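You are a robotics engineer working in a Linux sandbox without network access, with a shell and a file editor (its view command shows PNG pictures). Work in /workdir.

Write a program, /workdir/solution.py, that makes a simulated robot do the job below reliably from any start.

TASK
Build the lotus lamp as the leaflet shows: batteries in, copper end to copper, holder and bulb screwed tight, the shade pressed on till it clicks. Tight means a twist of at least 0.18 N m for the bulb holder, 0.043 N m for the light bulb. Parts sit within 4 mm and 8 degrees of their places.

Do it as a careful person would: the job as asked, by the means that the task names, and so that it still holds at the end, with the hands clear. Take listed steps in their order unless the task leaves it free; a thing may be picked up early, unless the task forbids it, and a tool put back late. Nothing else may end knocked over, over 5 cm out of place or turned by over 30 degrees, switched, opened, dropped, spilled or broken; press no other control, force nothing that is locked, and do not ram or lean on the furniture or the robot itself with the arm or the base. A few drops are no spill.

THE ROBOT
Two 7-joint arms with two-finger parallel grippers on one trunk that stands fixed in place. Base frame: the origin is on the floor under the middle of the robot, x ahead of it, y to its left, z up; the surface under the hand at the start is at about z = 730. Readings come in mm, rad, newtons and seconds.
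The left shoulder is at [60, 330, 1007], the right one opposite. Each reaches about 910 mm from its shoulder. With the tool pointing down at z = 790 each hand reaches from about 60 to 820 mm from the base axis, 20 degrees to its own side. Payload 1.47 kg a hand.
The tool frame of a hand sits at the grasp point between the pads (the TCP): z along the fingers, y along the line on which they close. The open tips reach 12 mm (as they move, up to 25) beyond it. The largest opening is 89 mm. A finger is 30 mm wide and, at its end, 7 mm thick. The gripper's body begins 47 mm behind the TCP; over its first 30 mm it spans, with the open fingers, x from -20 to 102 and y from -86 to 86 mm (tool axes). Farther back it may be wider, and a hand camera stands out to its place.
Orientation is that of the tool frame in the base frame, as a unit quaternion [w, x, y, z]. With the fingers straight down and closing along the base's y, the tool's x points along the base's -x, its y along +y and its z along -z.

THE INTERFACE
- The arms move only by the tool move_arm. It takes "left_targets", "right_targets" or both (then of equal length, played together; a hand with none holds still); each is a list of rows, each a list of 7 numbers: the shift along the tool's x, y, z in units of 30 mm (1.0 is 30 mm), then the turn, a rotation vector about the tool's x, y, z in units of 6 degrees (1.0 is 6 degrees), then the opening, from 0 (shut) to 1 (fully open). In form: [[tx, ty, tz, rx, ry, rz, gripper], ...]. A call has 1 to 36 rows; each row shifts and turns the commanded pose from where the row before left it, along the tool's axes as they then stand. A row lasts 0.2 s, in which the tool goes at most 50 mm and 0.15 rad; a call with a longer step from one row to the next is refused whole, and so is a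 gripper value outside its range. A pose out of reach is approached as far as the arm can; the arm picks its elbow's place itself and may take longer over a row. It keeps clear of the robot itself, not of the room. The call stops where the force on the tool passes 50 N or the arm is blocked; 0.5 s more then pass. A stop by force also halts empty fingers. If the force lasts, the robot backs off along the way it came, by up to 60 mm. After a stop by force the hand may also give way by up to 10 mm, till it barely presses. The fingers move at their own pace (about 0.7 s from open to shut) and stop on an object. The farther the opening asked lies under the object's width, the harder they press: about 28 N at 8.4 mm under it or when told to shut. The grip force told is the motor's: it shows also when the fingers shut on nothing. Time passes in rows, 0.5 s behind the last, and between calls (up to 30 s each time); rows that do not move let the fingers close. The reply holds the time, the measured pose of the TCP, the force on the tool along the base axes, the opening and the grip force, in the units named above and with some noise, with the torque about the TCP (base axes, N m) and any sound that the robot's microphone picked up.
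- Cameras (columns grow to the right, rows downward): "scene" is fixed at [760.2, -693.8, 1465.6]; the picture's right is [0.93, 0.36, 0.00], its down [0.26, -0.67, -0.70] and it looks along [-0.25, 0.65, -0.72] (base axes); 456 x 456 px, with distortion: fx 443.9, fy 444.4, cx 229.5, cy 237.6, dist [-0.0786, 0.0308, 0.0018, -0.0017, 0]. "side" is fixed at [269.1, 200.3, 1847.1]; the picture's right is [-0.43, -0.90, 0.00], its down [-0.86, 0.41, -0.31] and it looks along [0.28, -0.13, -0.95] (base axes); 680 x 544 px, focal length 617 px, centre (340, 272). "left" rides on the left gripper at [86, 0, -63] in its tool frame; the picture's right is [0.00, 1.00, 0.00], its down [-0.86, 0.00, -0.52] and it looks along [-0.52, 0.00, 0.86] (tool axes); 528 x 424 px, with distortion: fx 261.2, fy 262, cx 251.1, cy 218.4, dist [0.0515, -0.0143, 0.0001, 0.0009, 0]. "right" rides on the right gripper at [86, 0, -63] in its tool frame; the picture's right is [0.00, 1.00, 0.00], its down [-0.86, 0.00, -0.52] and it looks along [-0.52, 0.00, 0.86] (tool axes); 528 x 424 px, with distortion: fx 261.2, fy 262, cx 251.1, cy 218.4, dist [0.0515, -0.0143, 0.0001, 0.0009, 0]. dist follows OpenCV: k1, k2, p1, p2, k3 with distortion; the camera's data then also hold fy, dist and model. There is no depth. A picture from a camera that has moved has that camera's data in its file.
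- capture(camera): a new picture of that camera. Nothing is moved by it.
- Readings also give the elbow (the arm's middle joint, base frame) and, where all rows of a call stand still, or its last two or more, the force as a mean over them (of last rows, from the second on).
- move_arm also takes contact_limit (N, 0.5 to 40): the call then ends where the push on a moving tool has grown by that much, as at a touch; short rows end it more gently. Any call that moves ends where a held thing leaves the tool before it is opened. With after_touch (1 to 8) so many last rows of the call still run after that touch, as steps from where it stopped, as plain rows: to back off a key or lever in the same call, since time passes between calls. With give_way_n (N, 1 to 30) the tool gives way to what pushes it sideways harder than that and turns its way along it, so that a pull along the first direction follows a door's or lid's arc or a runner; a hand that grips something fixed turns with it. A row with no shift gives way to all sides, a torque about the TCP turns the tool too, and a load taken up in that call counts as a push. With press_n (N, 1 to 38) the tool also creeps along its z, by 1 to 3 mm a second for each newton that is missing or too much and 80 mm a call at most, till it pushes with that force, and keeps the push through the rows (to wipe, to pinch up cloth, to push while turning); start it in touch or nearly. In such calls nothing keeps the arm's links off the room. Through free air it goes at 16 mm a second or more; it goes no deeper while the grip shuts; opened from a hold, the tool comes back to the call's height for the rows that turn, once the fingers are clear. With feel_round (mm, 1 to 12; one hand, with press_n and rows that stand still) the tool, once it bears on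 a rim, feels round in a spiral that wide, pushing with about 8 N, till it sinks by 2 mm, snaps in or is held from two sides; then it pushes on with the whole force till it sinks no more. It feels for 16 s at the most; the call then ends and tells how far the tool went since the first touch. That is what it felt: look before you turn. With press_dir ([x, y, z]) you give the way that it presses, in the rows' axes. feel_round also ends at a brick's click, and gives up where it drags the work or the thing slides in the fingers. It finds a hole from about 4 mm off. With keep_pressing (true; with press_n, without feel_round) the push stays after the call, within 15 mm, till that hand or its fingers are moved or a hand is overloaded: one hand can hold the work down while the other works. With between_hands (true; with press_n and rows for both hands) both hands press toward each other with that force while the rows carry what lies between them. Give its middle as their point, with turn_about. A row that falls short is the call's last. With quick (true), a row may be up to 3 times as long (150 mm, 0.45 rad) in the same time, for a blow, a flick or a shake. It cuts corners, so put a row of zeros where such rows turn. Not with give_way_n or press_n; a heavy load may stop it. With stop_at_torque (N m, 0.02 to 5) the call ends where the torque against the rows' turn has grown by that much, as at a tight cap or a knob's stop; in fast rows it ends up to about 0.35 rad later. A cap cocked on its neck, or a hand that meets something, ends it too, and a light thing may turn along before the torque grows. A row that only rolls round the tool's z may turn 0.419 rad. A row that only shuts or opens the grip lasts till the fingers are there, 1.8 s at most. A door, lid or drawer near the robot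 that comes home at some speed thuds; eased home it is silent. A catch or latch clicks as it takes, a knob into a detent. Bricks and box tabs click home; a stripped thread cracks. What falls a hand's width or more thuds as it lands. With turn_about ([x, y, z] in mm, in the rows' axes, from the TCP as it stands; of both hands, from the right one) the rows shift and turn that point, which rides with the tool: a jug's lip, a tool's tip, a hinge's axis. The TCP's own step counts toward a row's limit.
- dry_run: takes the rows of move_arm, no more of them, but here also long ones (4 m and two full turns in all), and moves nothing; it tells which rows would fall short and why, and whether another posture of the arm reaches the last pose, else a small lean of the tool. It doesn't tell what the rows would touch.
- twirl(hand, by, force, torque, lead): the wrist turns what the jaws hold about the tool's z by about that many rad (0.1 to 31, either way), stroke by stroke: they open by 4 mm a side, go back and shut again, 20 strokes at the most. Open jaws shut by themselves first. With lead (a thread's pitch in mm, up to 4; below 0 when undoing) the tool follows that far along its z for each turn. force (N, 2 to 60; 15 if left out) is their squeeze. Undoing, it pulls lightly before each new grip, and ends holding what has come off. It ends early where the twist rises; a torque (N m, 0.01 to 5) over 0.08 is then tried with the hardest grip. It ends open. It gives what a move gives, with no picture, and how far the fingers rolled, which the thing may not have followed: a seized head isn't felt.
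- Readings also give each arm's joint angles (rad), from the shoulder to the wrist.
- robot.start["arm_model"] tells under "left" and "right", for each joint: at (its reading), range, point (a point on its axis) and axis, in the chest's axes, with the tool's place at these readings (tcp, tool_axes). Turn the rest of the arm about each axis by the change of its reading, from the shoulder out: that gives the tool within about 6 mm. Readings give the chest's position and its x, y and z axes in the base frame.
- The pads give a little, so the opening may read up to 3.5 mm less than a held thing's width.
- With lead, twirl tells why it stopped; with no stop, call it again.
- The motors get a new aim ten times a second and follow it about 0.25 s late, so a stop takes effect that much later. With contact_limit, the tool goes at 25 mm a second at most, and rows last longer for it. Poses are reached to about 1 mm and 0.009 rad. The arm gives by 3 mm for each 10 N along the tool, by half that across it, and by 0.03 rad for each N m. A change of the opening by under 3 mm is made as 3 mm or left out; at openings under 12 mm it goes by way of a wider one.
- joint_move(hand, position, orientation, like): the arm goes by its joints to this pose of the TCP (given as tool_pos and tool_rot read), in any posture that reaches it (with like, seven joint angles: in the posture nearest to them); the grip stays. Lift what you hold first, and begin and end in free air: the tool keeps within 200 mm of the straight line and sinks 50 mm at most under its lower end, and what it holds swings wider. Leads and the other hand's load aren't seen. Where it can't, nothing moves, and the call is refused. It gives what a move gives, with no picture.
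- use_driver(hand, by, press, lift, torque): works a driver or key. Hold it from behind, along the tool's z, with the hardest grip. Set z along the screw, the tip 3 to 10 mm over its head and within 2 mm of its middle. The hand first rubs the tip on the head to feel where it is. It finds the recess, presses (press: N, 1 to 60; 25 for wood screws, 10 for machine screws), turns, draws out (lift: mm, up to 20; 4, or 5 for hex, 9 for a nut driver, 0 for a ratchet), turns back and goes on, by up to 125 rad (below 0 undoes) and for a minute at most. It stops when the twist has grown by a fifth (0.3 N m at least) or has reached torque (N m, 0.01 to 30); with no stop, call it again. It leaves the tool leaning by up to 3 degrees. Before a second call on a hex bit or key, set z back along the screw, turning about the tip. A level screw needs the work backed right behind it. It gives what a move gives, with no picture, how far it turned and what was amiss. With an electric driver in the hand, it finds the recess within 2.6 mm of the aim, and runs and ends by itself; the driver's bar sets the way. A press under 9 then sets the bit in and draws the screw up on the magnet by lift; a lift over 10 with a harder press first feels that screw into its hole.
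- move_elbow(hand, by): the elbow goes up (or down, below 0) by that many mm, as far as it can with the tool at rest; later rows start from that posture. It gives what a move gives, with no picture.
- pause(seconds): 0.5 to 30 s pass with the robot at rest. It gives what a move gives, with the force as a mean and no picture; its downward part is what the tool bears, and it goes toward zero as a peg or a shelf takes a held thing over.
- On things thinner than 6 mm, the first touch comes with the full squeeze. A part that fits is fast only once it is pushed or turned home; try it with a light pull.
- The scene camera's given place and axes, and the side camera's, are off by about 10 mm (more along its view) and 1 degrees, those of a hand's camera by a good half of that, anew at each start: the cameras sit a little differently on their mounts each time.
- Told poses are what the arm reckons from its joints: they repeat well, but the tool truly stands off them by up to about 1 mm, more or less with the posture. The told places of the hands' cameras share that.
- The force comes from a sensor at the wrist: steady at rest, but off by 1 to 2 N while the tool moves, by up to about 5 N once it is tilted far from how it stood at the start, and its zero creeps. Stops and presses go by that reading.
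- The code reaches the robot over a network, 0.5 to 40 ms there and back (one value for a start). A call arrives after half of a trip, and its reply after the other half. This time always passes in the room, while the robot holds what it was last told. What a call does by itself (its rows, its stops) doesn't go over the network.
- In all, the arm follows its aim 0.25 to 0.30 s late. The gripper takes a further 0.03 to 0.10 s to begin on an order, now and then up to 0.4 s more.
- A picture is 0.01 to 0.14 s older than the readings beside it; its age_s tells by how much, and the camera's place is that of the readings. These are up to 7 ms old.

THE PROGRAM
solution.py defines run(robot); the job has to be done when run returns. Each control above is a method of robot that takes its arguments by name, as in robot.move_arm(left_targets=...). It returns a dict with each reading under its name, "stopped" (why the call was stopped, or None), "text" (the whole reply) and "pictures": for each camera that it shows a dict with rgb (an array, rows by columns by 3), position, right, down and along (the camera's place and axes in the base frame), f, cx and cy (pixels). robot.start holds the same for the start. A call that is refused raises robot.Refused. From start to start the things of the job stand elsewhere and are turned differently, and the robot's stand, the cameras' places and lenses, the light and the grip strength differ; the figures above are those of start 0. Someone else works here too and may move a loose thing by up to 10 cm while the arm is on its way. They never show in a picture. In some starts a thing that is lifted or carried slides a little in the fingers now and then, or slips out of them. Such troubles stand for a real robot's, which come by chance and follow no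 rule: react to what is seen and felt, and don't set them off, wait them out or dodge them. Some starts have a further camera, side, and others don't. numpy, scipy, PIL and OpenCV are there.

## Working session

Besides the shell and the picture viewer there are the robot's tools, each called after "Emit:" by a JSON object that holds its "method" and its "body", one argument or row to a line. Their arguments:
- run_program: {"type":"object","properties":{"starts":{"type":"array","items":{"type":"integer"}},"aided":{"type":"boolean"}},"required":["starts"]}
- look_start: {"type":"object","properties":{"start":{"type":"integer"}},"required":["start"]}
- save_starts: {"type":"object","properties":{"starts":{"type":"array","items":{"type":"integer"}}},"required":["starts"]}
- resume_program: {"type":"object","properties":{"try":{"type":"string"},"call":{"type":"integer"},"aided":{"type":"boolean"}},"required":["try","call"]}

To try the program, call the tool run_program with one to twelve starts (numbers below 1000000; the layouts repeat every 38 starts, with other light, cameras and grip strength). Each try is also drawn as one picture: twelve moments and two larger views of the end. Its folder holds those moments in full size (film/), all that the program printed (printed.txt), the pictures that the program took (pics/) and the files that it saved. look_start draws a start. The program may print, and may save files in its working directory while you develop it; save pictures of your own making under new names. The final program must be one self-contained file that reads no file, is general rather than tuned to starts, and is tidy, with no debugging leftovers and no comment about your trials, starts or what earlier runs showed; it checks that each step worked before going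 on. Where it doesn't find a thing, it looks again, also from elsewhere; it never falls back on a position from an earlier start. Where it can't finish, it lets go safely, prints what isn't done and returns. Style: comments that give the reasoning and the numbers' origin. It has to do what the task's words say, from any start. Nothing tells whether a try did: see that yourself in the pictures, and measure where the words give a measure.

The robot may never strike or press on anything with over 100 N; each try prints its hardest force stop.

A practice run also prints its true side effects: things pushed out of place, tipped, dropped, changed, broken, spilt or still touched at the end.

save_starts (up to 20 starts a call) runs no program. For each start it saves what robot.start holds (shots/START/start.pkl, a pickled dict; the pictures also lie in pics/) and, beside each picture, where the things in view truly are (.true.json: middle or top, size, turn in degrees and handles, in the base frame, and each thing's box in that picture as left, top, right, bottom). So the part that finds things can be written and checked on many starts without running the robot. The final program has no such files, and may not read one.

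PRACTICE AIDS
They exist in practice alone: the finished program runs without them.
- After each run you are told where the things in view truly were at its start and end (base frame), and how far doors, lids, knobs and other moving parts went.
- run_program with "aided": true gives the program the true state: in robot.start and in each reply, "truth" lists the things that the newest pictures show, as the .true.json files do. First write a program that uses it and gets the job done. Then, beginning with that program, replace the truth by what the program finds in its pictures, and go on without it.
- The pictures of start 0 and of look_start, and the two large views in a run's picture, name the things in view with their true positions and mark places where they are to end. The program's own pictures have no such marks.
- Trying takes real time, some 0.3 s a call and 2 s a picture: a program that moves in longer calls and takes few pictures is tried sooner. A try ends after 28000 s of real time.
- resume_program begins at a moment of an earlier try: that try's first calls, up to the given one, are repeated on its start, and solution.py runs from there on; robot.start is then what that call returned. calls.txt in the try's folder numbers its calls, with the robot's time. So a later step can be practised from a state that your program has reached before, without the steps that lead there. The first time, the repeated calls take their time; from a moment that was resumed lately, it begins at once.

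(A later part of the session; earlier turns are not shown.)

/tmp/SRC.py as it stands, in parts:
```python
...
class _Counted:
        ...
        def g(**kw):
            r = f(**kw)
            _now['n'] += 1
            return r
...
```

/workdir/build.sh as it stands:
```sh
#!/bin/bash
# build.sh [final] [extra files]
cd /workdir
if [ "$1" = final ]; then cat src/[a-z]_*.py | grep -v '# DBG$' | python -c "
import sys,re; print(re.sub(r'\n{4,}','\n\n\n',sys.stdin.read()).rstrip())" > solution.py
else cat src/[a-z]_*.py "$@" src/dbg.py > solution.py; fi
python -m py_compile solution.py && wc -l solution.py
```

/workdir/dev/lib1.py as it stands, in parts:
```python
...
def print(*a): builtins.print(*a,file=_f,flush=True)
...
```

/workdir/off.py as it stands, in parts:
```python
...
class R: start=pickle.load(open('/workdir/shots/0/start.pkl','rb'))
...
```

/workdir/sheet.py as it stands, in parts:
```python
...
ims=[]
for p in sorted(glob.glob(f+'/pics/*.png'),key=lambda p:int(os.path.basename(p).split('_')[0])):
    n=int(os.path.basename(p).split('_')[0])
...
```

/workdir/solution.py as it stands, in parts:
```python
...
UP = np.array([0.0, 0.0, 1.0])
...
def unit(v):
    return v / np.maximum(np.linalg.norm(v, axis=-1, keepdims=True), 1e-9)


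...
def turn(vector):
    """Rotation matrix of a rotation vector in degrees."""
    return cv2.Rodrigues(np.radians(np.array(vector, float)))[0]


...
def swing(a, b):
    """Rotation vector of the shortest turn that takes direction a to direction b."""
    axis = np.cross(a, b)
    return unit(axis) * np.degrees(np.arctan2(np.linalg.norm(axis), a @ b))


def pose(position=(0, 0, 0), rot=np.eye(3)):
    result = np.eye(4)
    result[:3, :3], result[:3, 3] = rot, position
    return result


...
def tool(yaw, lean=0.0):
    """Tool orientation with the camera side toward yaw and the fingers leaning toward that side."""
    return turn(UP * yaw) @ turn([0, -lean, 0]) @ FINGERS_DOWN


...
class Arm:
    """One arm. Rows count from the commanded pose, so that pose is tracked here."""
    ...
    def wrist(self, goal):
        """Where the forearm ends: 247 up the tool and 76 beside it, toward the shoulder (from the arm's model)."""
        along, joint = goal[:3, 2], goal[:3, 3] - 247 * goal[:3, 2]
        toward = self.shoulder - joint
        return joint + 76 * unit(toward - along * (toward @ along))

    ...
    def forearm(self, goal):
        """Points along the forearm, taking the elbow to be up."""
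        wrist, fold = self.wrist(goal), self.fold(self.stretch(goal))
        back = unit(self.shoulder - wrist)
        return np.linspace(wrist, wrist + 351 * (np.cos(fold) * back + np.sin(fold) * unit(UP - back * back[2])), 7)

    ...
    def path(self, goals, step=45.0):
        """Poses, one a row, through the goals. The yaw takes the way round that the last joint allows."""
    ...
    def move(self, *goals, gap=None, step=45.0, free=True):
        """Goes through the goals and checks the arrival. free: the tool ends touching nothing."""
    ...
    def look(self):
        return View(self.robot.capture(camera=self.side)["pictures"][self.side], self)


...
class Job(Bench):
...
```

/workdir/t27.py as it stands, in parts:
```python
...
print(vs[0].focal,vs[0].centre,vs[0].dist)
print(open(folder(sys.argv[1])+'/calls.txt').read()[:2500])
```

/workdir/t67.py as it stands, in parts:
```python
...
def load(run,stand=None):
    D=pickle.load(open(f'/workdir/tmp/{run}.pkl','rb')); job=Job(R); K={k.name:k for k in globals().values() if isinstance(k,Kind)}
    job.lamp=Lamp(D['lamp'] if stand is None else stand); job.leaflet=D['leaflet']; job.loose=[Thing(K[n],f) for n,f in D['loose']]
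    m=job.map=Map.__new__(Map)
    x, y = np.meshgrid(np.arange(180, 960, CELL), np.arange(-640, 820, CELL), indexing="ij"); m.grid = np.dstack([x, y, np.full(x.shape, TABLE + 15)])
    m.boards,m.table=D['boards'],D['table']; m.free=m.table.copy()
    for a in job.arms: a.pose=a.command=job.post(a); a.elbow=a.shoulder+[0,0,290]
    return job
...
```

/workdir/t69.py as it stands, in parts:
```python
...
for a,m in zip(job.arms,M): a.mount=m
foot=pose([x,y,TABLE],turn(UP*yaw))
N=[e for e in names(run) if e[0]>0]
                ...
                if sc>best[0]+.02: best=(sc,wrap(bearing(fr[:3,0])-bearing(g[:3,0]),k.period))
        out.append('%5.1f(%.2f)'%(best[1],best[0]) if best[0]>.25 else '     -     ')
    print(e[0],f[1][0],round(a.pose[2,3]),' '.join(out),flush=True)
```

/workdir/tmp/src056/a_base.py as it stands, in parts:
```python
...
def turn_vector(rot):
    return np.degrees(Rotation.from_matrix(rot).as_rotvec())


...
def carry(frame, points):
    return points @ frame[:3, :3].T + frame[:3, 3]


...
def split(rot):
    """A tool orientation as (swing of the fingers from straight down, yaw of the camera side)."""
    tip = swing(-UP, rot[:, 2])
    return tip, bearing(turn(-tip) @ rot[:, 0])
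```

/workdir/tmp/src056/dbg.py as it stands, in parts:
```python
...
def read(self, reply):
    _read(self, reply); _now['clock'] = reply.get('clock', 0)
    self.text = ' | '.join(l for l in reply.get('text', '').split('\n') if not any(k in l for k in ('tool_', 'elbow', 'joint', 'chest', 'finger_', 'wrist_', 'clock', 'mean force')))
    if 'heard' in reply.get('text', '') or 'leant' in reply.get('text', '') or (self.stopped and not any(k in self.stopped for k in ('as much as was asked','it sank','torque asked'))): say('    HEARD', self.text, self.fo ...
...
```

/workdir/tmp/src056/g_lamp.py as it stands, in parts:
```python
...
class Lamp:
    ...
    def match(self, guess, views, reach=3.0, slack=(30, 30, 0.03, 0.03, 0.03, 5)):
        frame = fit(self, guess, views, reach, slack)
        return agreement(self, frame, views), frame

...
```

```bash
cd /workdir && sed -i 's/turn(UP\*yaw))/turn(UP*(yaw-90)))/; s/best\[0\]>.25/best[0]>.36/' t69.py && (python t69.py 056_start271 534.4 76.4 -23 > tmp/y271.txt &  python t69.py 056_start272 485 116 -26 > tmp/y272.txt & wait;  python t69.py 056_start274 435.5 84 -37 > tmp/y274.txt & python t69.py 056_start280 480 139.5 -22 > tmp/y280.txt & wait); for s in 271 272 274 280; do echo $s; tail -n +4 tmp/y$s.txt; done
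```

```text
271
241 r 993      -           -           -           -           -           -     
266 r 1002      -           -           -           -           -           -     
274 r 995  -0.4(0.85)      -           -           -           -           -     
300 r 1005  -0.8(0.89)      -           -           -           -           -     
308 r 995  -0.5(0.78)      -           -           -           -           -     
333 r 1001  -0.5(0.60)      -           -           -           -           -     
341 r 995  -0.6(0.73)  -0.8(0.89)   7.5(0.37)      -           -           -     
363 r 999  -0.5(0.75)  -0.9(0.88)      -           -           -           -     
371 r 995  -0.6(0.73)  -0.9(0.81)      -           -           -           -     
403 l 1005  -0.3(0.69)  -0.8(0.76)      -           -           -           -     
411 l 996  -0.3(0.60)  -0.9(0.69)  -5.3(0.79)      -           -           -     
426 l 996  -0.5(0.63)  -1.4(0.69)  -1.1(0.76)      -           -           -     
448 l 1010      -       -1.3(0.48)  -1.0(0.41)      -           -           -     
456 l 995  -0.4(0.43)  -0.6(0.38)      -       -8.4(0.84)      -           -     
469 l 996  -0.2(0.48)  -1.1(0.41)      -       -2.9(0.84)      -           -     
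491 l 1000  -0.3(0.43)  -0.3(0.39)      -       -2.7(0.85)      -           -     
499 l 995  -0.4(0.42)  -0.8(0.38)   7.3(0.36)  -2.7(0.85)      -           -     
523 l 1010  -0.3(0.41)  -0.0(0.36)      -       -2.9(0.63)      -           -     
531 l 994  -0.5(0.40)  -0.8(0.41)   7.7(0.36)  -2.8(0.59)  -7.3(0.78)      -     
543 l 995   0.3(0.43)      -           -       -2.9(0.54)  -1.2(0.74)      -     
565 l 1000  -0.6(0.45)  -0.2(0.36)      -       -2.8(0.57)  -1.2(0.77)      -     
573 l 995  -0.9(0.43)  -0.4(0.37)      -       -2.8(0.57)  -1.2(0.75)      -     
597 l 1011  -0.7(0.44)  -2.1(0.38)      -       -2.8(0.55)  -1.1(0.69)      -     
605 l 995  -0.5(0.43)   1.0(0.39)      -       -2.8(0.56)  -1.1(0.56)   0.2(0.71)
627 l 1006  -0.2(0.45)  -0.1(0.37)      -       -2.8(0.55)  -1.0(0.55)   0.3(0.67)
635 l 1002  -0.4(0.47)  -0.8(0.40)      -       -2.8(0.59)  -0.9(0.59)   2.1(0.62)
666 r 1027  -0.5(0.41)  -0.8(0.46)      -       -3.0(0.55)  -1.2(0.54)   2.6(0.54)
673 r 1002  -0.4(0.40)   0.3(0.46)      -       -2.9(0.56)  -0.9(0.52)   2.2(0.49)
684 r 1015  -0.8(0.47)  -0.9(0.44)      -       -3.0(0.54)  -1.4(0.55)   1.6(0.53)
728 l 1022   0.1(0.70)  -1.9(0.56)  -5.8(0.49)  -2.0(0.65)  -1.6(0.56)   0.7(0.55)
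735 l 1016  -0.1(0.66)  -1.3(0.55)  -5.5(0.49)  -2.5(0.63)  -1.5(0.59)   0.5(0.51)
746 l 1047  -0.5(0.41)      -       -0.3(0.37)  -3.0(0.55)  -1.3(0.56)   1.3(0.57)
789 r 1054  -0.6(0.66)  -1.2(0.59)  -5.4(0.47)  -2.4(0.63)  -1.2(0.60)   1.1(0.53)
799 r 1042  -0.6(0.65)  -1.1(0.58)  -4.4(0.44)  -2.6(0.62)  -1.8(0.61)   0.5(0.47)
272
316 l 996      -           -           -           -           -           -     
351 r 1005      -           -           -           -           -           -     
359 r 995  -2.8(0.88)      -           -           -           -           -     
383 r 1004  -2.9(0.86)      -           -           -           -           -     
392 r 995  -2.9(0.76)      -           -           -           -           -     
434 l 1003  -2.3(0.61)      -           -           -           -       -1.7(0.36)
444 l 994  -2.7(0.70)  -4.8(0.88) -11.2(0.39)      -           -           -     
481 r 1002  -2.9(0.71)  -4.8(0.81)  -8.6(0.39)      -           -           -     
489 r 995  -2.9(0.71)  -4.7(0.73)   0.4(0.37)      -           -           -     
524 l 1005  -2.9(0.75)  -4.9(0.70)      -           -           -           -     
532 l 995  -2.8(0.65)  -5.1(0.66)  -6.1(0.76)      -           -           -     
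556 l 1008  -2.7(0.53)  -7.2(0.47)  -6.3(0.56)      -           -           -     
564 l 995  -2.1(0.46)  -7.5(0.37)   8.5(0.36)  -2.2(0.86)      -           -     
586 l 1000  -1.8(0.47)  -6.7(0.39)   9.9(0.39)  -2.2(0.84)      -           -     
594 l 990   1.2(0.48)  -0.6(0.42)      -        1.2(0.82)      -           -     
618 l 1008   0.8(0.49)  -0.3(0.41)  -1.5(0.36)   1.3(0.71)      -           -     
627 l 992   0.7(0.45)  -0.3(0.37)      -        1.5(0.58)   4.1(0.77)      -     
640 l 995   0.3(0.48)  -1.4(0.41)      -        1.2(0.59)  -0.5(0.77)      -     
661 l 1001   0.8(0.47)  -0.6(0.42)      -        1.3(0.57)  -0.5(0.74)      -     
669 l 995   0.7(0.48)   0.1(0.41)      -        1.4(0.58)  -0.6(0.72)      -     
693 l 1011   1.0(0.48)  -0.9(0.41)      -        1.5(0.55)  -0.5(0.65)      -     
701 l 995   0.4(0.48)  -0.9(0.40)      -        1.4(0.56)  -0.4(0.56)  -1.9(0.68)
723 l 1006   0.7(0.49)  -1.2(0.40)      -        1.5(0.57)  -0.5(0.51)  -1.9(0.64)
730 l 1002   0.8(0.49)  -1.3(0.43)  -1.3(0.40)   1.4(0.55)  -0.1(0.53)  -6.7(0.59)
761 r 1031   1.2(0.45)  -1.2(0.44) -12.3(0.41)   1.4(0.61)  -0.9(0.62)  -6.6(0.62)
769 r 999   1.9(0.44)  -0.6(0.40) -11.5(0.40)   1.8(0.60)  -0.6(0.68)  -5.7(0.61)
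780 r 1016   0.9(0.45)  -0.9(0.43)      -        1.7(0.56)  -0.3(0.61)  -7.0(0.62)
801 r 1022   1.4(0.67)  -1.2(0.54) -10.3(0.54)   1.9(0.64)  -2.8(0.59)  -6.2(0.57)
808 r 1015   1.5(0.66)  -1.2(0.56) -11.8(0.54)   1.9(0.62)  -0.5(0.57)  -6.7(0.59)
819 r 1046   1.3(0.42)  -1.4(0.45) -10.1(0.37)   1.8(0.56)  -0.2(0.54)  -6.6(0.54)
841 r 1053   1.4(0.65)  -1.5(0.54) -13.0(0.53)   2.0(0.61)  -0.0(0.55)  -6.8(0.56)
850 r 1040   1.5(0.66)  -1.2(0.54) -13.1(0.54)   1.9(0.61)  -0.8(0.55)  -7.1(0.53)
274
254 l 993      -           -           -           -           -           -     
345 r 1004      -           -           -           -           -           -     
354 r 995   2.1(0.84)      -           -           -           -           -     
378 r 1005   2.3(0.79)      -           -           -           -           -     
386 r 995   2.2(0.71)      -           -           -           -           -     
410 r 1005   2.4(0.78)      -           -           -           -           -     
418 r 995   2.2(0.70)   0.1(0.79)      -           -           -           -     
440 r 999   2.3(0.67)   0.0(0.80)      -           -           -           -     
449 r 995   2.1(0.64)  -0.1(0.71)      -           -           -           -     
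480 l 1005   2.4(0.62)   0.2(0.71)      -           -           -           -     
488 l 996   2.3(0.61)   0.1(0.64)  -4.0(0.76)      -           -           -     
510 l 1007   2.1(0.49)  -0.3(0.49)  -3.0(0.49)      -           -           -     
518 l 995   1.8(0.42)   0.1(0.36)      -        1.3(0.86)      -           -     
540 l 1000   2.0(0.42)   1.7(0.40)      -        1.2(0.85)      -           -     
548 l 995   2.0(0.41)   1.4(0.39)      -        1.2(0.83)      -           -     
579 l 1012   2.2(0.38)      -           -        1.2(0.64)      -           -     
587 l 996   2.4(0.44)      -           -        1.4(0.54)  -0.8(0.77)      -     
609 l 1000   2.0(0.40)      -           -        1.3(0.53)  -0.8(0.72)      -     
617 l 992   2.4(0.40)      -           -        1.1(0.54)  -2.9(0.70)      -     
644 l 1012   2.2(0.38)      -           -        1.1(0.54)  -2.9(0.65)      -     
652 l 995   2.2(0.40)   0.4(0.38)      -        1.1(0.51)  -2.5(0.53)  -1.2(0.66)
674 l 1006   2.2(0.40)      -           -        1.2(0.51)  -2.5(0.53)  -1.3(0.65)
682 l 997   2.7(0.40)   1.1(0.40)      -        1.2(0.54)  -2.9(0.55)  -4.7(0.66)
713 r 1025   2.1(0.43)  -1.3(0.39)      -        1.0(0.53)  -3.1(0.54)  -4.8(0.62)
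721 r 1002   2.1(0.42)   0.4(0.37)      -        0.9(0.54)  -3.1(0.56)  -4.7(0.57)
732 r 1016   1.9(0.40)      -           -        0.7(0.55)  -3.6(0.57)  -5.4(0.54)
815 r 1028   2.6(0.62)  -1.1(0.50)  -2.9(0.36)   0.7(0.63)  -2.0(0.54)  -3.8(0.53)
823 r 1015   2.8(0.62)  -2.3(0.50)  -3.6(0.38)   0.8(0.60)  -1.7(0.53)  -3.5(0.54)
834 r 1047   2.9(0.38)   0.2(0.38)      -        1.0(0.52)  -2.2(0.52)  -5.7(0.52)
854 r 1053   2.5(0.62)  -1.9(0.50)  -3.0(0.40)   0.9(0.65)  -1.8(0.56)  -3.9(0.53)
863 r 1042   2.7(0.61)  -2.2(0.46)  -0.4(0.41)   0.9(0.61)  -1.3(0.57)  -3.6(0.50)
280
291 r 995      -           -           -           -           -           -     
388 r 1001      -           -           -           -           -           -     
397 r 998   3.8(0.86)      -           -           -           -           -     
422 r 1005   4.3(0.75)      -           -           -           -           -     
432 r 992   3.5(0.55)      -           -           -           -           -     
455 r 1004   4.3(0.64)      -           -           -           -           -     
464 r 995   3.6(0.53)  -4.6(0.76)      -           -           -           -     
486 r 1000   3.5(0.68)  -4.9(0.80)      -           -           -           -     
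494 r 995   3.5(0.67)  -4.9(0.76)      -           -           -           -     
525 l 1004   3.4(0.72)  -5.3(0.73)      -           -           -           -     
534 l 996   3.6(0.64)  -5.4(0.64)  -3.9(0.75)      -           -           -     
555 l 1007   3.9(0.59)  -5.4(0.53)  -3.1(0.54)      -           -           -     
564 l 995   4.2(0.45)  -3.7(0.39)      -       -1.8(0.72)      -           -     
585 l 1000   4.2(0.44)  -4.7(0.45)      -       -1.8(0.75)      -           -     
593 l 995   4.3(0.44)  -5.0(0.44)      -       -1.9(0.73)      -           -     
620 l 1008   4.2(0.45)  -5.0(0.43)      -       -1.9(0.67)      -           -     
628 l 995   4.2(0.49)  -5.8(0.44)      -       -1.8(0.49)  -0.7(0.61)      -     
650 l 1000   4.2(0.48)  -2.8(0.41)      -       -1.8(0.49)  -0.6(0.65)      -     
659 l 996   4.3(0.47)  -2.4(0.42)      -       -1.9(0.52)  -0.7(0.61)      -     
683 l 1010   4.0(0.47)  -4.7(0.45)      -       -1.9(0.53)  -0.9(0.60)      -     
691 l 995   4.2(0.46)  -2.2(0.43)      -       -1.8(0.49)  -0.6(0.49)  -0.9(0.60)
713 l 1007   4.1(0.50)  -5.3(0.43)      -       -1.9(0.53)  -0.3(0.52)  -0.6(0.60)
721 l 1001   3.8(0.50)  -4.7(0.44)  -1.0(0.36)  -1.9(0.52)  -0.7(0.55)   1.4(0.57)
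752 r 1026   1.8(0.43)  -3.2(0.43)      -       -1.9(0.56)  -0.6(0.57)   1.6(0.59)
760 r 1001   2.5(0.41)  -3.1(0.41)      -       -1.8(0.55)  -0.5(0.56)   1.9(0.54)
771 r 1016   3.7(0.43)  -3.9(0.39)      -       -1.4(0.54)  -0.5(0.55)   0.8(0.55)
815 l 1028   3.9(0.67)  -4.9(0.62)  -2.2(0.51)  -2.2(0.64)   0.8(0.57)  -0.6(0.54)
822 l 1016   4.0(0.65)  -5.0(0.60)  -7.2(0.48)  -1.8(0.62)  -0.7(0.58)  -0.5(0.52)
833 l 1047   3.0(0.46)  -4.4(0.42)      -       -1.8(0.54)  -0.4(0.52)   0.5(0.53)
864 r 1054   3.9(0.64)  -5.0(0.53)  -3.4(0.41)  -1.6(0.60)  -1.0(0.58)   0.9(0.44)
873 r 1042   4.0(0.62)  -5.1(0.52)  -4.0(0.39)  -1.4(0.59)  -1.1(0.62)   1.0(0.45)
```

```bash
cd /workdir && cat > t70.py <<'EOF'
import glob,re,numpy as np,collections
rows=collections.defaultdict(list)
for f in sorted(glob.glob('/workdir/runs/04*/log.txt')+glob.glob('/workdir/runs/05*/log.txt')):
    for blk in open(f).read().split('\n== ')[1:]:
        m=re.match(r'the (.*?) at (\d+) mm',blk)
        if not m: continue
        d=re.findall(r'down to ([\d.]+)',blk); s=re.findall(r'SEAT .*? ([\d.]+) \[(.*?)\] \[(.*?)\]',blk); g=re.findall(r'going to ([\d.]+) (\w+)',blk)
        if not d or not s: continue
        per={'leaf pair':180,'calyx':72}.get(m.group(1),60)
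        ys=[(float(x[2].split()[2])+per/2)%per-per/2 for x in s]
        rows[m.group(1),int(m.group(2))].append((float(d[-1])-int(m.group(2)),ys,g[-1] if g else None,f.split('/')[-2]))
for k,v in rows.items():
    if k[0] in('leaf pair','calyx') or 'tier' in k[0]:
        print(k,len(v))
        print('   low fall:',' '.join('%.0f'%r[1][0] for r in v if r[0]<8))
        print('   high fall:',' '.join('%.0f(%.0f)'%(r[1][0],r[0]) for r in v if r[0]>=8))
        print('   after set right:',' '.join('%.0f>%s'%(r[1][0],'>'.join('%.1f'%y for y in r[1][1:])) for r in v if len(r[1])>1))
    if 'crown' in k[0]: print(k,' '.join('%.1f/%s%s'%(r[0],r[2][0],r[2][1][0]) for r in v if r[2]))
EOF
python t70.py
```

```text
('leaf pair', 70) 36
   low fall: 1 0 -0 0 -1 2 1 -8 3 1 -1 0 -5 -0 -0 -1 1 0 -0 1 8 -1 -1 1 0 11 1 0 -11 -4 -1 0 -0 -2 10
   high fall: 1(37)
   after set right: -8>0.4 -5>-2.7 8>0.9 11>-0.1 -11>0.0 10>1.3
('leaf pair', 98) 36
   low fall: -2 -0 0 -1 -0 1 0 0 -3 0 -1 -2 -0 5 0 -0 9 1 0 0 -1 -1 -2 1 -1 1 -2 3 0 0
   high fall: -3(67) -2(68) -0(69) -1(68) -3(57) -1(69)
   after set right: 5>0.5 9>-0.4
('calyx', 126) 36
   low fall: 0 -1
   high fall: -2(34) 6(24) -2(37) 7(24) -4(36) -2(37) 6(34) 1(24) -3(37) 0(24) 8(36) -2(35) 1(37) -2(35) 4(37) 18(36) 15(37) -9(36) 1(24) 1(34) 7(23) 4(35) 12(37) 3(23) -8(37) 20(38) 4(37) -1(37) 1(35) 1(37) 4(35) -2(37) -2(34) -12(24)
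   after set right: 6>-3.5 7>0.9 6>-0.0 8>1.2 18>-0.8 15>-0.4 -9>-0.1 7>-2.3 4>-0.0 12>1.2 -8>0.3 20>0.6 4>-3.3 -12>-0.3
('large petal tier', 140) 36
   low fall: 0 -0 -0 -0 -1 5 -2 2 -3 2 1 -1 2 7
   high fall: 1(21) -0(19) -11(8) 2(19) -1(21) 1(18) -0(18) 0(19) 1(19) 0(19) 15(18) -1(19) -1(19) 1(9) -0(22) -0(19) -1(10) 2(18) -2(21) -1(18) -4(21) -1(19)
   after set right: -11>-2.6 5>0.7 15>-1.5 -4>0.1 7>0.7
('medium petal tier', 165) 36
   low fall: 4 2 7 3 -0 2 1 -1 -1 3 -2 5 -2 -0 3 -0 1 0 1 -1 -1 -0 1 -1 4 1 -1 1 -3 -1 4 -1 2 0 0 0
   high fall: 
   after set right: 4>-0.9 7>-0.4 5>0.2 4>2.7 4>0.6
('small petal tier', 190) 36
   low fall: -4 -0 -0 1 -5 0 3 5 3 -2 -0 -0 -2 3 0 3 0 1 0 -1 -2 0 1 0 0 -2 1 1 3 1 0 1 -1 -1 2 5
   high fall: 
   after set right: -4>-0.3 -5>4.0>1.5 5>0.2 5>-0.2
('stamen crown', 206) 10.8/217.0F 0.4/216.0T 2.6/207.0F 2.8/207.0F 0.9/207.0F 2.1/207.0T 2.2/216.0T 0.8/207.0F 1.9/207.0F 11.4/217.0F -0.3/216.0T 1.8/207.0F 2.0/207.0F 1.2/216.0T 2.0/216.0T 3.2/209.0F 2.2/207.0F 0.9/205.0F -0.6/205.0F -3.0/216.0T 2.3/207.0F 1.3/207.0F 1.8/207.0F 1.6/207.0F 2.2/207.0F 0.0/207.0T 1.0/207.0F 1.3/207.0F 1.9/207.0F 1.4/207.0F 2.2/207.0F 0.5/207.0F 2.4/207.0F 2.1/207.0F 0.2/205.0F 1.1/216.0T
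```

```bash
cd /workdir && cat res.py; cat src/[a-z]_*.py > tmp/lib.py; cat > tmp/exp3.py <<'EOF'

def say(*a): print(*a)
def run(robot):
    np.set_printoptions(precision=0, suppress=True, linewidth=200)
    arm = Arm(robot, 'left')
    def tell():
        print(arm.pose[:3,3], 'joints', arm.joints, 'elbow', arm.elbow, 'model elbow', arm.forearm(arm.pose)[-1], 'model wrist', arm.wrist(arm.pose), arm.force, arm.stopped)
    tell()
    z = unit(np.array([-0.42, 0.52, -0.74]))
    goal = pose([503.48, 476.52, 798.6], turn(swing(-UP, z)) @ tool(89))
    for p in arm.path([goal]):
        arm.run([p]); tell()
        if arm.stopped: break
    robot.capture(camera='right'); robot.capture(camera='scene')
EOF
cat tmp/lib.py tmp/exp3.py > solution.py
```

```text
"""res.py RUN index : build solution.py that resumes at that snapshot; prints the call number"""
import sys,glob,pickle,zlib,base64,os
f=sorted(glob.glob(f'/workdir/runs/{sys.argv[1]}*'))[-1]; D=pickle.load(open(f+'/dbg.pkl','rb'))
if len(sys.argv)<3:
    for i,s in enumerate(D['states']): print(i,s['call'],s['label'])
else:
    s=D['states'][int(sys.argv[2])]
    open('/tmp/resume.py','w').write('_RESUME = %r\n'%base64.b64encode(zlib.compress(pickle.dumps(s))).decode())
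    os.system('./build.sh /tmp/resume.py'); print(os.path.basename(f),s['call'],s['label'])
```

Emit:
{"method": "resume_program", "body": {
  "try": "056_start278",
  "call": 529
}}

```text
start 278: the program ran to its end; ended at 797 s after 10 calls; force stops 0; side effects: lotus foot is still touched; picture: runs/057_start278/film.png
truly, at the start (base frame, mm): lamp foot middle [585.0, 196.0, 844.0], turned -130.0 degrees; battery middle [440.0, 31.0, 743.0], turned -90.0 degrees; battery middle [440.0, -34.0, 743.0], turned -90.0 degrees; foot cover middle [608.0, -248.0, 756.0], turned -9.0 degrees; stem sleeve middle [376.0, 67.0, 738.0], turned -92.0 degrees; leaf pair middle [721.0, -55.0, 741.0], turned 50.0 degrees; stem sleeve middle [490.0, -104.0, 744.0], turned -11.0 degrees; leaf pair middle [600.0, -20.0, 743.0], turned -90.0 degrees; stem sleeve middle [647.0, 51.0, 744.0], turned 148.0 degrees; calyx middle [501.0, 463.0, 743.0], turned -80.0 degrees; large petal tier middle [611.0, 637.0, 752.0], turned -169.0 degrees; spacer middle [467.0, 543.0, 740.0], turned 94.0 degrees; medium petal tier middle [650.0, 426.0, 757.0], turned -80.0 degrees; spacer middle [540.0, 338.0, 740.0], turned -134.0 degrees; small petal tier middle [426.0, 619.0, 758.0], turned 108.0 degrees; stamen crown middle [413.0, 362.0, 741.0], turned 50.0 degrees
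truly, at the end (base frame, mm): lamp foot middle [453.0, 197.0, 851.0], turned 154.0 degrees; battery middle [464.0, 181.0, 757.0], turned -26.0 degrees; battery middle [419.0, 203.0, 761.0], turned 153.0 degrees; foot cover middle [442.0, 193.0, 772.0], turned 76.0 degrees; stem sleeve middle [446.0, 194.0, 800.0], turned 145.0 degrees; leaf pair middle [452.0, 196.0, 842.0], turned 123.0 degrees; stem sleeve middle [454.0, 197.0, 855.0], turned 12.0 degrees; leaf pair middle [449.0, 195.0, 815.0], turned 35.0 degrees; stem sleeve middle [450.0, 195.0, 827.0], turned 91.0 degrees; calyx middle [453.0, 199.0, 870.0], turned 152.0 degrees; large petal tier middle [459.0, 199.0, 892.0], turned 91.0 degrees; spacer middle [467.0, 543.0, 740.0], turned 94.0 degrees; medium petal tier middle [463.0, 201.0, 921.0], turned 116.0 degrees; spacer middle [459.0, 200.0, 897.0], turned 116.0 degrees; small petal tier middle [426.0, 619.0, 758.0], turned 108.0 degrees; stamen crown middle [413.0, 362.0, 741.0], turned 50.0 degrees
[448. 470. 798.] joints [-85. -98. 104. 149.  96.  49.  54.] elbow [ 85.  38. 954.] model elbow [ 160.  332. 1288.] model wrist [310. 336. 970.] [-0.  0.  0.] 
[455. 470. 798.] joints [-89. -97. 101. 145.  88.  53.  53.] elbow [106.  40. 960.] model elbow [ 164.  331. 1286.] model wrist [334. 332. 980.] [ 0.  1. -0.] 
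[462. 472. 799.] joints [-94. -96.  98. 141.  81.  57.  52.] elbow [130.  43. 967.] model elbow [ 170.  330. 1284.] model wrist [362. 330. 990.] [0. 0. 0.] 
[469. 472. 799.] joints [-98. -95.  96. 136.  75.  61.  51.] elbow [152.  49. 975.] model elbow [ 181.  329. 1279.] model wrist [391. 327. 998.] [-0.  1. -0.] 
[476. 473. 798.] joints [-102.  -96.   94.  130.   70.   66.   50.] elbow [174.  57. 976.] model elbow [ 194.  329. 1273.] model wrist [ 419.  327. 1004.] [-0.  1.  0.] 
[483. 474. 799.] joints [-107.  -94.   93.  124.   64.   70.   49.] elbow [195.  66. 982.] model elbow [ 209.  329. 1265.] model wrist [ 449.  327. 1008.] [-0.  1. -0.] 
[490. 475. 798.] joints [-111.  -93.   93.  118.   59.   74.   48.] elbow [215.  77. 988.] model elbow [ 226.  329. 1254.] model wrist [ 478.  327. 1010.] [-0.  1. -0.] 
[496. 475. 800.] joints [-116.  -92.   93.  112.   54.   79.   47.] elbow [236.  90. 995.] model elbow [ 243.  329. 1243.] model wrist [ 507.  328. 1012.] [-0.  0.  0.] 
[504. 476. 800.] joints [-121.  -91.   93.  105.   50.   83.   47.] elbow [256. 106. 998.] model elbow [ 262.  329. 1226.] model wrist [ 538.  329. 1009.] [-0.  0. -0.]
```

```bash
cd /workdir && cp tmp/final_056.py solution.py; ls runs/057*/pics | tail
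```

```text
577_left.json
577_left.png
587_right.json
587_right.png
588_scene.json
588_scene.png
```

```bash
cd /workdir && cat > t71.py <<'EOF'
exec(open('/workdir/off.py').read())
job=Job(R); out=[]
for f in sorted(glob.glob('/workdir/runs/05[03]*/dbg.pkl')):
    D=pickle.load(open(f,'rb')); row=[]
    for s in D['states']:
        for a,d in zip(job.arms,s['arms']):
            row.append(np.linalg.norm(a.forearm(d['pose'])[-1]-d['elbow']))
    out+=row; print(f.split('/')[-2],' '.join('%.0f'%v for v in row))
print(np.percentile(out,[10,50,75,90,95,99]))
EOF
python t71.py | cut -c1-200; grep -c "wound up" runs/053*/log.txt | tr '\n' ' '
cat > tmp/exp3.py <<'EOF'

def say(*a): print(*a)
def run(robot):
    np.set_printoptions(precision=1, suppress=True, linewidth=200)
    arm = Arm(robot, 'left')
    def tell(r=None):
        print(r and r['clock'], arm.pose[:3,3], arm.pose[:3,2]*100, 'joints', arm.joints.round(), 'elbow', arm.elbow.round(), 'model elbow', arm.forearm(arm.pose)[-1].round(), arm.force, arm.stopped)
    tell(robot.start)
    r = robot.move_elbow(hand='left', by=330); arm.read(r); tell(r); print(r['text'])
    r = robot.move_elbow(hand='left', by=100); arm.read(r); tell(r); print(r['text'][-300:])
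    z = unit(np.array([-0.42, 0.52, -0.74]))
    goal = pose([503.48, 476.52, 798.6], turn(swing(-UP, z)) @ tool(89))
    arm.run([arm.command]*2); tell()
    arm.move(goal); tell()
    r = robot.move_elbow(hand='left', by=100); arm.read(r); tell(r); print(r['text'][-300:])
EOF
cat tmp/lib.py tmp/exp3.py > solution.py
```

```text
050_start228 10 1 26 2 40 2 15 82 15 321 15 109 15 111 15 142 15 130 9 125 22 125 26 125 81 125 20 125 7 125 12 125 38 150 2 142 2 142 2 146 2 149 2 150 2 158 0 1 25 32 25 20 25 251 25 31 25 392
050_start231 27 0 1 19 13 3 347 3 212 95 212 103 212 111 212 51 212 29 212 87 1 130 1 130 4 130 177 130 1 130 0 130 1 130 41 71 41 20 41 52 41 14 41 25
050_start234 4 1 15 1 7 1 307 1 155 45 155 164 155 78 155 7 170 2 74 34 23 4 32 4 66 4 110 4 158 4 10 4 12 4 4 11 4 23 4 238 4 86 4 70
050_start239 1 35 5 2 336 2 189 74 189 96 1 1 15 233 15 3 15 20 15 21 15 37 79 14 118 14 6 14 20 14 72 14 58 14 10 14 7 33 7 28 7 131 7 30 7 25
050_start240 23 1 17 1 155 1 155 1 69 1 12 54 31 41 150 1 1 1 15 14 55 40 137 240 137 30 65 9 114 9 86 9 11 9 19 9 29 9 45 9 54 42 1 1 14 51 14 33 14 97 14 146 14 15
050_start241 4 1 172 1 18 1 3 53 3 14 3 15 3 79 3 19 3 17 73 5 21 5 13 5 1 5 23 5 1 1 36 16 45 16 80 16 87 54 87 32 87 35 87 24 87 31
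050_start242 2 1 68 1 284 1 145 48 145 8 145 7 145 39 145 156 145 86 16 170 18 170 1 1 54 11 102 11 107 11 111 11 25 11 8 11 4 45 4 28 32 12 9 12 8 59
050_start243 26 1 162 2 13 2 11 96 11 97 11 109 11 37 11 16 11 45 12 13 25 13 14 13 31 13 36 13 11 13 29 13 2 44 2 23 2 29 2 10 2 24
050_start244 5 1 27 2 243 2 138 86 138 106 138 193 138 73 138 93 138 70 7 59 13 59 54 59 6 59 6 59 5 59 3 59 3 42 3 22 3 368 3 23 3 26
050_start245 17 1 17 1 135 2 31 83 31 40 31 3 31 66 31 5 31 43 17 35 19 35 17 35 76 35 27 35 3 35 1 35 21 29 21 28 21 25 21 11 21 418
050_start246 20 1 142 1 13 1 33 60 33 20 33 5 33 45 33 120 33 75 43 58 4 58 1 58 23 58 64 58 89 58 130 58 191 99 191 34 191 22 191 26 191 403
050_start247 16 1 15 1 129 3 30 85 30 85 30 60 30 136 24 1 37 44 37 28 37 24 73 15 75 15 5 15 17 15 38 15 24 15 45 15 110 9 110 27 110 21 110 19 110 19
053_start248 30 1 1 182 193 4 64 85 64 40 64 14 64 28 64 90 64 75 18 113 27 113 38 113 65 113 15 113 9 113 96 113 111 56 111 12 111 23 111 9 111 26
053_start251 1 1 40 1 154 1 21 44 21 57 21 85 21 104 21 95 21 91 0 13 1 13 5 13 2 13 69 13 6 13 1 13 18 8 1 8 270 7 1 1 21 1 1 1 23 1 41 1 1 3 19 1 391 15 36 15 32 35
053_start258 13 1 7 3 318 3 180 70 180 34 180 3 180 55 180 78 180 74 37 22 12 22 6 22 14 22 18 22 11 22 3 22 4 20 4 17 39 434 39 160 39 20
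053_start260 23 1 62 1 136 1 32 59 32 78 32 39 32 59 32 39 32 328 63 82 28 82 12 82 184 82 67 82 9 82 5 82 17 18 17 19 17 32 17 23 17 30
053_start261 4 1 39 1 271 1 146 50 146 61 146 20 146 30 146 65 146 11 38 11 1 11 2 11 6 11 5 11 10 11 7 11 44 38 44 30 44 37 44 28 44 195
053_start262 4 1 177 1 7 1 5 58 5 55 5 2 1 1 37 11 10 64 10 179 10 93 44 22 69 22 18 22 35 22 21 22 58 22 11 22 6 22 6 30 6 24 6 20 381 20
053_start263 1 0 8 0 158 0 6 42 6 60 6 168 6 6 6 3 6 47 115 3 116 3 76 3 76 3 117 3 99 3 1 3 35 1 40 5 3 79 3 27 3 24 3 14 3 21
053_start264 21 1 135 1 29 4 11 82 11 36 11 4 11 24 11 28 11 49 9 40 30 40 25 40 9 40 4 40 2 40 44 40 98 44 98 32 98 48 98 30 98 20
053_start265 34 1 1 177 1 29 18 36 18 13 18 8 18 20 18 304 18 168 75 106 96 106 34 106 33 106 1 106 32 106 15 106 3 35 3 18 3 146 3 66 3 33
053_start266 8 1 115 3 293 3 176 79 176 335 176 180 176 109 176 34 176 13 6 2 43 2 17 2 3 2 5 2 2 2 6 2 12 53 12 16 12 40 12 30 12 402
053_start267 2 1 40 1 251 1 126 41 126 61 126 134 126 91 126 116 126 107 3 53 73 53 2 53 6 53 49 53 14 53 23 53 91 96 91 33 91 16 91 22 21 13
053_start268 8 1 301 1 31 1 118 44 32 37 94 21 17 38 74 101 74 30 67 12 11 12 6 12 20 12 16 12 3 12 9 12 7 23 7 20 7 33 7 9 7 39
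[  1.94  23.21  69.14 138.16 176.98 329.83]
runs/053_start248/log.txt:3 runs/053_start251/log.txt:3 runs/053_start258/log.txt:2 runs/053_start260/log.txt:7 runs/053_start261/log.txt:3 runs/053_start262/log.txt:2 runs/053_start263/log.txt:2 runs/053_start264/log.txt:2 runs/053_start265/log.txt:5 runs/053_start266/log.txt:5 runs/053_start267/log.txt:4 runs/053_start268/log.txt:0 
```

Emit:
{"method": "resume_program", "body": {
  "try": "056_start278",
  "call": 529
}}

```text
start 278: the program ran to its end; ended at 800 s after 5 calls; force stops 0; side effects: none; picture: runs/058_start278/film.png
truly, at the start (base frame, mm): lamp foot middle [585.0, 196.0, 844.0], turned -130.0 degrees; battery middle [440.0, 31.0, 743.0], turned -90.0 degrees; battery middle [440.0, -34.0, 743.0], turned -90.0 degrees; foot cover middle [608.0, -248.0, 756.0], turned -9.0 degrees; stem sleeve middle [376.0, 67.0, 738.0], turned -92.0 degrees; leaf pair middle [721.0, -55.0, 741.0], turned 50.0 degrees; stem sleeve middle [490.0, -104.0, 744.0], turned -11.0 degrees; leaf pair middle [600.0, -20.0, 743.0], turned -90.0 degrees; stem sleeve middle [647.0, 51.0, 744.0], turned 148.0 degrees; calyx middle [501.0, 463.0, 743.0], turned -80.0 degrees; large petal tier middle [611.0, 637.0, 752.0], turned -169.0 degrees; spacer middle [467.0, 543.0, 740.0], turned 94.0 degrees; medium petal tier middle [650.0, 426.0, 757.0], turned -80.0 degrees; spacer middle [540.0, 338.0, 740.0], turned -134.0 degrees; small petal tier middle [426.0, 619.0, 758.0], turned 108.0 degrees; stamen crown middle [413.0, 362.0, 741.0], turned 50.0 degrees
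truly, at the end (base frame, mm): lamp foot middle [438.0, 191.0, 844.0], turned 154.0 degrees; foot cover middle [437.0, 191.0, 764.0], turned 76.0 degrees; stem sleeve middle [437.0, 191.0, 792.0], turned 145.0 degrees; leaf pair middle [438.0, 190.0, 835.0], turned 123.0 degrees; leaf pair middle [438.0, 190.0, 807.0], turned 35.0 degrees; stem sleeve middle [438.0, 190.0, 820.0], turned 91.0 degrees; calyx middle [435.0, 192.0, 862.0], turned 152.0 degrees; large petal tier middle [438.0, 191.0, 885.0], turned 91.0 degrees; spacer middle [467.0, 543.0, 740.0], turned 94.0 degrees; medium petal tier middle [438.0, 191.0, 915.0], turned -176.0 degrees; spacer middle [438.0, 191.0, 890.0], turned 141.0 degrees; small petal tier middle [426.0, 619.0, 758.0], turned 108.0 degrees; bulb holder middle [617.0, -127.0, 752.0], turned 2.0 degrees; light bulb middle [530.0, -145.0, 747.0], turned 71.0 degrees; bud shade middle [364.0, -136.0, 752.0], turned -156.0 degrees; parts board middle [550.0, 505.0, 733.0], turned -80.0 degrees
790.8 [448.2 469.7 798.2] [ 26.6  61.4 -74.3] joints [-85. -98. 104. 149.  96.  49.  54.] elbow [ 85.  38. 954.] model elbow [ 160.  332. 1288.] [-0.1  0.4  0.1] 
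793.4 [448.3 469.5 798.3] [ 26.5  61.5 -74.3] joints [-103.  -41.  102.  158.  -11.   -1.  124.] elbow [ 154.  144. 1220.] model elbow [ 160.  332. 1288.] [-0.3  0.6  0. ] 
clock: 793.4
left_tool_pos: [448.3, 469.5, 798.3]
left_tool_rot: [-0.086, 0.564, 0.744, 0.348]
left_wrist_force: [-0.3, 0.6, 0.0]
left_wrist_torque: [-0.06, -0.05, -0.05]
left_finger_gap: 88.9
left_finger_force: 0.2
left_joint angles: [-1.789, -0.724, 1.772, 2.754, -0.192, -0.026, 2.171]
left_elbow: [154.1, 143.9, 1220.1]
left hand out of reach, approached as far as the arm can: row 1
right_tool_pos: [436.9, -25.4, 1060.2]
right_tool_rot: [0.122, -0.696, 0.697, 0.122]
right_wrist_force: [0.7, 0.2, -0.3]
right_wrist_torque: [-0.01, 0.11, 0.04]
right_finger_gap: 88.9
right_finger_force: 0.0
right_joint angles: [0.157, -0.147, 0.368, 1.993, 0.391, 1.134, 1.96]
right_elbow: [62.0, -310.0, 1304.1]
chest position: [-0.0, -0.2, 1007.0]
chest axes: [[1.0, 0.0, 0.0], [0.0, 1.0, 0.0001], [0.0, -0.0001, 1.0]]
795.1 [448.6 469.5 798.4] [ 26.6  61.4 -74.3] joints [-112.  -22.  102.  150.  -77.   14.  174.] elbow [ 154.  237. 1274.] model elbow [ 160.  332. 1288.] [ 0.1  0.7 -0.3] 

right_wrist_torque: [-0.01, 0.09, 0.04]
right_finger_gap: 88.9
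right_finger_force: 0.1
right_joint angles: [0.159, -0.148, 0.368, 1.993, 0.391, 1.134, 1.96]
right_elbow: [62.0, -310.0, 1304.1]
chest position: [-0.0, 0.0, 1007.0]
chest axes: [[1.0, 0.0, 0.0], [0.0, 1.0, -0.0001], [0.0, 0.0001, 1.0]]
None [448.1 469.3 798.1] [ 26.6  61.4 -74.3] joints [-112.  -22.  102.  150.  -77.   14.  174.] elbow [ 154.  237. 1274.] model elbow [ 160.  332. 1288.] [ 0.1  0.5 -0.2] 
None [504.1 476.  797.9] [-42.   52.4 -74.1] joints [-150.  -39.  142.  108.  -13.   65.   90.] elbow [ 262.  249. 1210.] model elbow [ 263.  329. 1225.] [-0.1  0.8  0.2] 
799.6 [503.3 476.2 798.4] [-41.9  52.3 -74.3] joints [-168.  -33.  163.  107.  -27.   69.  100.] elbow [ 260.  304. 1225.] model elbow [ 262.  330. 1226.] [-0.2  0.7  0.3] 
1, -0.3]
right_wrist_torque: [0.03, 0.1, 0.03]
right_finger_gap: 88.9
right_finger_force: 0.0
right_joint angles: [0.159, -0.147, 0.368, 1.993, 0.391, 1.134, 1.96]
right_elbow: [62.0, -310.0, 1304.1]
chest position: [-0.0, -0.1, 1007.0]
chest axes: [[1.0, 0.0, 0.0], [0.0, 1.0, 0.0], [0.0, 0.0, 1.0]]
```

```bash
cd /workdir && cp tmp/final_056.py solution.py
```

```text
(no output)
```

```bash
cd /workdir && cat > t72.py <<'EOF'
exec(open('/workdir/off.py').read())
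np.set_printoptions(precision=0)
job=Job(R); arm=job.arms[0]; model=R.start['arm_model']['left']
print({k:np.round(v,2).tolist() for k,v in model.items()})
def fk(joints):
    frame=pose(arm.shoulder*UP); P=[];A=[]
    for angle,point,axis in zip(joints-np.degrees(model['at']),model['point'],model['axis']):
        P.append(carry(frame,np.array(point))); A.append(frame[:3,:3]@axis)
        frame=frame@pose(point,turn(angle*np.array(axis)))@pose(-np.array(point))
    return frame@pose(model['tcp'],np.transpose(model['tool_axes'])),np.array(P),np.array(A)
def follow(j,poses):
    for g in poses:
        for _ in range(3):
            f,P,A=fk(j); J=np.c_[np.cross(A,f[:3,3]-P),A].T
            e=np.r_[(g-f)[:3,3],np.radians(turn_vector(g[:3,:3]@f[:3,:3].T))]
            j=j+np.degrees(np.linalg.pinv(J)@e)
        print(j,fk(j)[1][3])
z = unit(np.array([-0.42, 0.52, -0.74])); goal = pose([503.48, 476.52, 798.6], turn(swing(-UP, z)) @ tool(89))
for j in ([-85,-98,104,149,96,49,54.],[-112,-22,102,150,-77,14,174.]):
    j=np.array(j); arm.joints=j; arm.command=arm.pose=fk(j)[0]; print(arm.pose[:3,3],fk(j)[1]); follow(j,arm.path([goal]))
EOF
python t72.py
```

```text
Traceback (most recent call last):
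  File "/workdir/t72.py", line 4, in <module>
    print({k:np.round(v,2).tolist() for k,v in model.items()})
             ~~~~~~~~^^^^^
numpy._core._exceptions._UFuncOutputCastingError: Cannot cast ufunc 'multiply' output from dtype('float64') to dtype('bool') with casting rule 'same_kind'
```

```bash
cd /workdir && sed -i 's/^print({k:.*/print(model)/' t72.py && python t72.py
```

```text
{'at': [1.62193, -0.47211, -1.19189, 2.07275, -0.45605, 1.28317, -2.53143], 'range': [[-3.05433, 3.05433], [-2.02458, 2.05949], [-3.05433, 3.05433], [-0.05236, 3.15905], [-3.05433, 3.05433], [-1.65806, 3.10669], [-3.05433, 3.05433]], 'point': [[60.0, 330.0, 0.0], [60.0, 330.0, 0.0], [66.8, 463.1, 261.0], [114.6, 443.3, 269.8], [419.9, 272.2, 240.3], [419.9, 272.2, 240.3], [482.5, 228.7, 143.5]], 'axis': [[0.0, 0.0, -1.0], [0.9987, -0.0511, 0.0], [-0.0232, -0.4541, -0.8906], [0.4117, 0.8075, -0.4225], [-0.7875, 0.5485, 0.2811], [0.5717, 0.8205, 0.0003], [-0.0024, 0.0013, 1.0]], 'slides': [False, False, False, False, False, False, False], 'tcp': [482.8, 228.5, -6.3], 'tool_axes': [[-1.0, -0.0017, -0.0024], [-0.0017, 1.0, -0.0013], [0.0024, -0.0013, -1.0]]}
[449. 469. 796.] [[  60.  330. 1007.]
 [  60.  330. 1007.]
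 [  35.   41.  966.]
 [  86.   38.  954.]
 [ 343.  276.  931.]
 [ 343.  276.  931.]
 [ 409.  378.  907.]]
[-89. -98. 101. 145.  89.  53.  53.] [108.  40. 959.]
[-94. -97.  98. 140.  82.  57.  52.] [130.  44. 965.]
[-98. -96.  96. 135.  75.  62.  51.] [152.  49. 970.]
[-102.  -95.   94.  130.   70.   66.   50.] [174.  57. 976.]
[-107.  -94.   93.  124.   64.   70.   49.] [195.  66. 981.]
[-112.  -94.   93.  118.   59.   75.   48.] [216.  77. 987.]
[-116.  -93.   92.  112.   55.   79.   47.] [237.  91. 991.]
[-121.  -92.   93.  104.   50.   84.   47.] [256. 107. 995.]
[450. 462. 796.] [[  60.  330. 1007.]
 [  60.  330. 1007.]
 [ 101.  228. 1279.]
 [ 153.  238. 1275.]
 [ 350.  372. 1017.]
 [ 350.  372. 1017.]
 [ 409.  372.  909.]]
[-119.  -18.  110.  148.  -63.   20.  157.] [ 156.  258. 1279.]
[-126.  -18.  119.  144.  -51.   26.  142.] [ 164.  266. 1278.]
[-132.  -19.  126.  140.  -41.   32.  130.] [ 176.  266. 1273.]
[-137.  -22.  132.  134.  -33.   38.  120.] [ 191.  263. 1266.]
[-142.  -25.  136.  129.  -26.   44.  112.] [ 207.  261. 1257.]
[-145.  -29.  139.  122.  -21.   51.  104.] [ 224.  258. 1245.]
[-149.  -33.  142.  115.  -18.   58.   98.] [ 243.  257. 1230.]
[-152.  -38.  144.  108.  -15.   66.   92.] [ 262.  258. 1213.]
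```

```bash
cd /workdir && cat > callof.py <<'EOF'
"""callof.py RUN pic... : the call number of these pictures"""
import sys,glob,os
f=sorted(glob.glob(f'/workdir/runs/{sys.argv[1]}*'))[-1]
P=sorted(int(os.path.basename(p).split('_')[0]) for p in glob.glob(f+'/pics/*.png')); P=[p for p in P if p>0]
C=[int(l.split()[0]) for l in open(f+'/calls.txt') if 'capture' in l]
print(len(P),len(C),{n:C[P.index(int(n))] for n in sys.argv[2:]})
EOF
python callof.py 056_start271 411 426 457 470; python - <<'EOF'
import pickle; print(pickle.load(open('/workdir/tmp/056_start271_mounts.pkl','rb')))
EOF
cat > tmp/exp3.py <<'EOF'

def say(*a): print(*a)
def run(robot):
    np.set_printoptions(precision=1, suppress=True, linewidth=200)
    arm = Arm(robot, 'right'); lamp = np.array([534.4, 76.4, 730])
    arm.move(arm.pose)
    for y, z, lean in ((170, 260, -30), (160, 225, -35), (150, 200, -35), (140, 170, -40), (120, 200, -35)):
        arm.move(pose(lamp + [0, -y, z], tool(-90, lean)))
        arm.look(); print(arm.joints, arm.elbow)
EOF
cat tmp/lib.py tmp/exp3.py > solution.py
```

```text
214 214 {'411': 369, '426': 383, '457': 413, '470': 425}
[array([-0.44041282,  3.52564028, 13.8290922 , -0.02681724,  0.0624432 ,
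       -0.30845695]), array([-5.39304071,  4.59687976,  8.68343659, -0.07412029, -0.38311981,
       -0.0382846 ])]
```

Emit:
{"method": "resume_program", "body": {
  "try": "056_start271",
  "call": 413
}}

```text
start 271: the program ran to its end; ended at 652 s after 11 calls; force stops 0; side effects: none; picture: runs/059_start271/film.png
truly, at the start (base frame, mm): lamp foot middle [616.0, 97.0, 844.0], turned 47.0 degrees; battery middle [531.0, -78.0, 743.0], turned -88.0 degrees; battery middle [533.0, -143.0, 743.0], turned -88.0 degrees; foot cover middle [777.0, -367.0, 754.0], turned -159.0 degrees; stem sleeve middle [657.0, -21.0, 738.0], turned 179.0 degrees; leaf pair middle [800.0, -158.0, 743.0], turned 38.0 degrees; stem sleeve middle [602.0, -67.0, 744.0], turned -114.0 degrees; leaf pair middle [630.0, -233.0, 743.0], turned -83.0 degrees; stem sleeve middle [570.0, -208.0, 744.0], turned -89.0 degrees; calyx middle [581.0, 378.0, 743.0], turned -180.0 degrees; large petal tier middle [754.0, 453.0, 752.0], turned 4.0 degrees; spacer middle [722.0, 349.0, 740.0], turned 34.0 degrees; medium petal tier middle [787.0, 249.0, 757.0], turned 70.0 degrees; spacer middle [648.0, 258.0, 740.0], turned 108.0 degrees; small petal tier middle [535.0, 537.0, 758.0], turned -67.0 degrees; stamen crown middle [551.0, 280.0, 741.0], turned -58.0 degrees
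truly, at the end (base frame, mm): lamp foot middle [534.0, 76.0, 844.0], turned -23.0 degrees; battery middle [556.0, 66.0, 751.0], turned -23.0 degrees; battery middle [512.0, 87.0, 751.0], turned 157.0 degrees; foot cover middle [535.0, 76.0, 764.0], turned -133.0 degrees; stem sleeve middle [534.0, 77.0, 792.0], turned 25.0 degrees; leaf pair middle [535.0, 76.0, 835.0], turned 126.0 degrees; stem sleeve middle [535.0, 76.0, 820.0], turned 70.0 degrees; leaf pair middle [535.0, 77.0, 807.0], turned 37.0 degrees; stem sleeve middle [535.0, 76.0, 847.0], turned -21.0 degrees; calyx middle [535.0, 80.0, 862.0], turned 84.0 degrees; large petal tier middle [534.0, 76.0, 885.0], turned -91.0 degrees; spacer middle [722.0, 349.0, 740.0], turned 34.0 degrees; medium petal tier middle [787.0, 249.0, 757.0], turned 70.0 degrees; spacer middle [648.0, 258.0, 740.0], turned 108.0 degrees; small petal tier middle [535.0, 537.0, 758.0], turned -67.0 degrees; stamen crown middle [551.0, 280.0, 741.0], turned -58.0 degrees
[-22.7   5.5  40.3 113.7  30.   56.5  91.9] [ 136.2 -325.  1295. ]
[-22.8   8.8  40.8 117.8  36.9  50.3  84.3] [ 150.9 -331.  1290. ]
[-20.8  12.3  40.9 118.7  36.   46.   84.4] [ 167.2 -334.  1285.1]
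[-21.7  16.9  42.2 120.7  42.7  41.3  76.3] [ 187.2 -342.  1276. ]
[-16.7  14.   40.7 117.3  34.7  43.3  88.3] [ 175.2 -328.8 1281.8]
```

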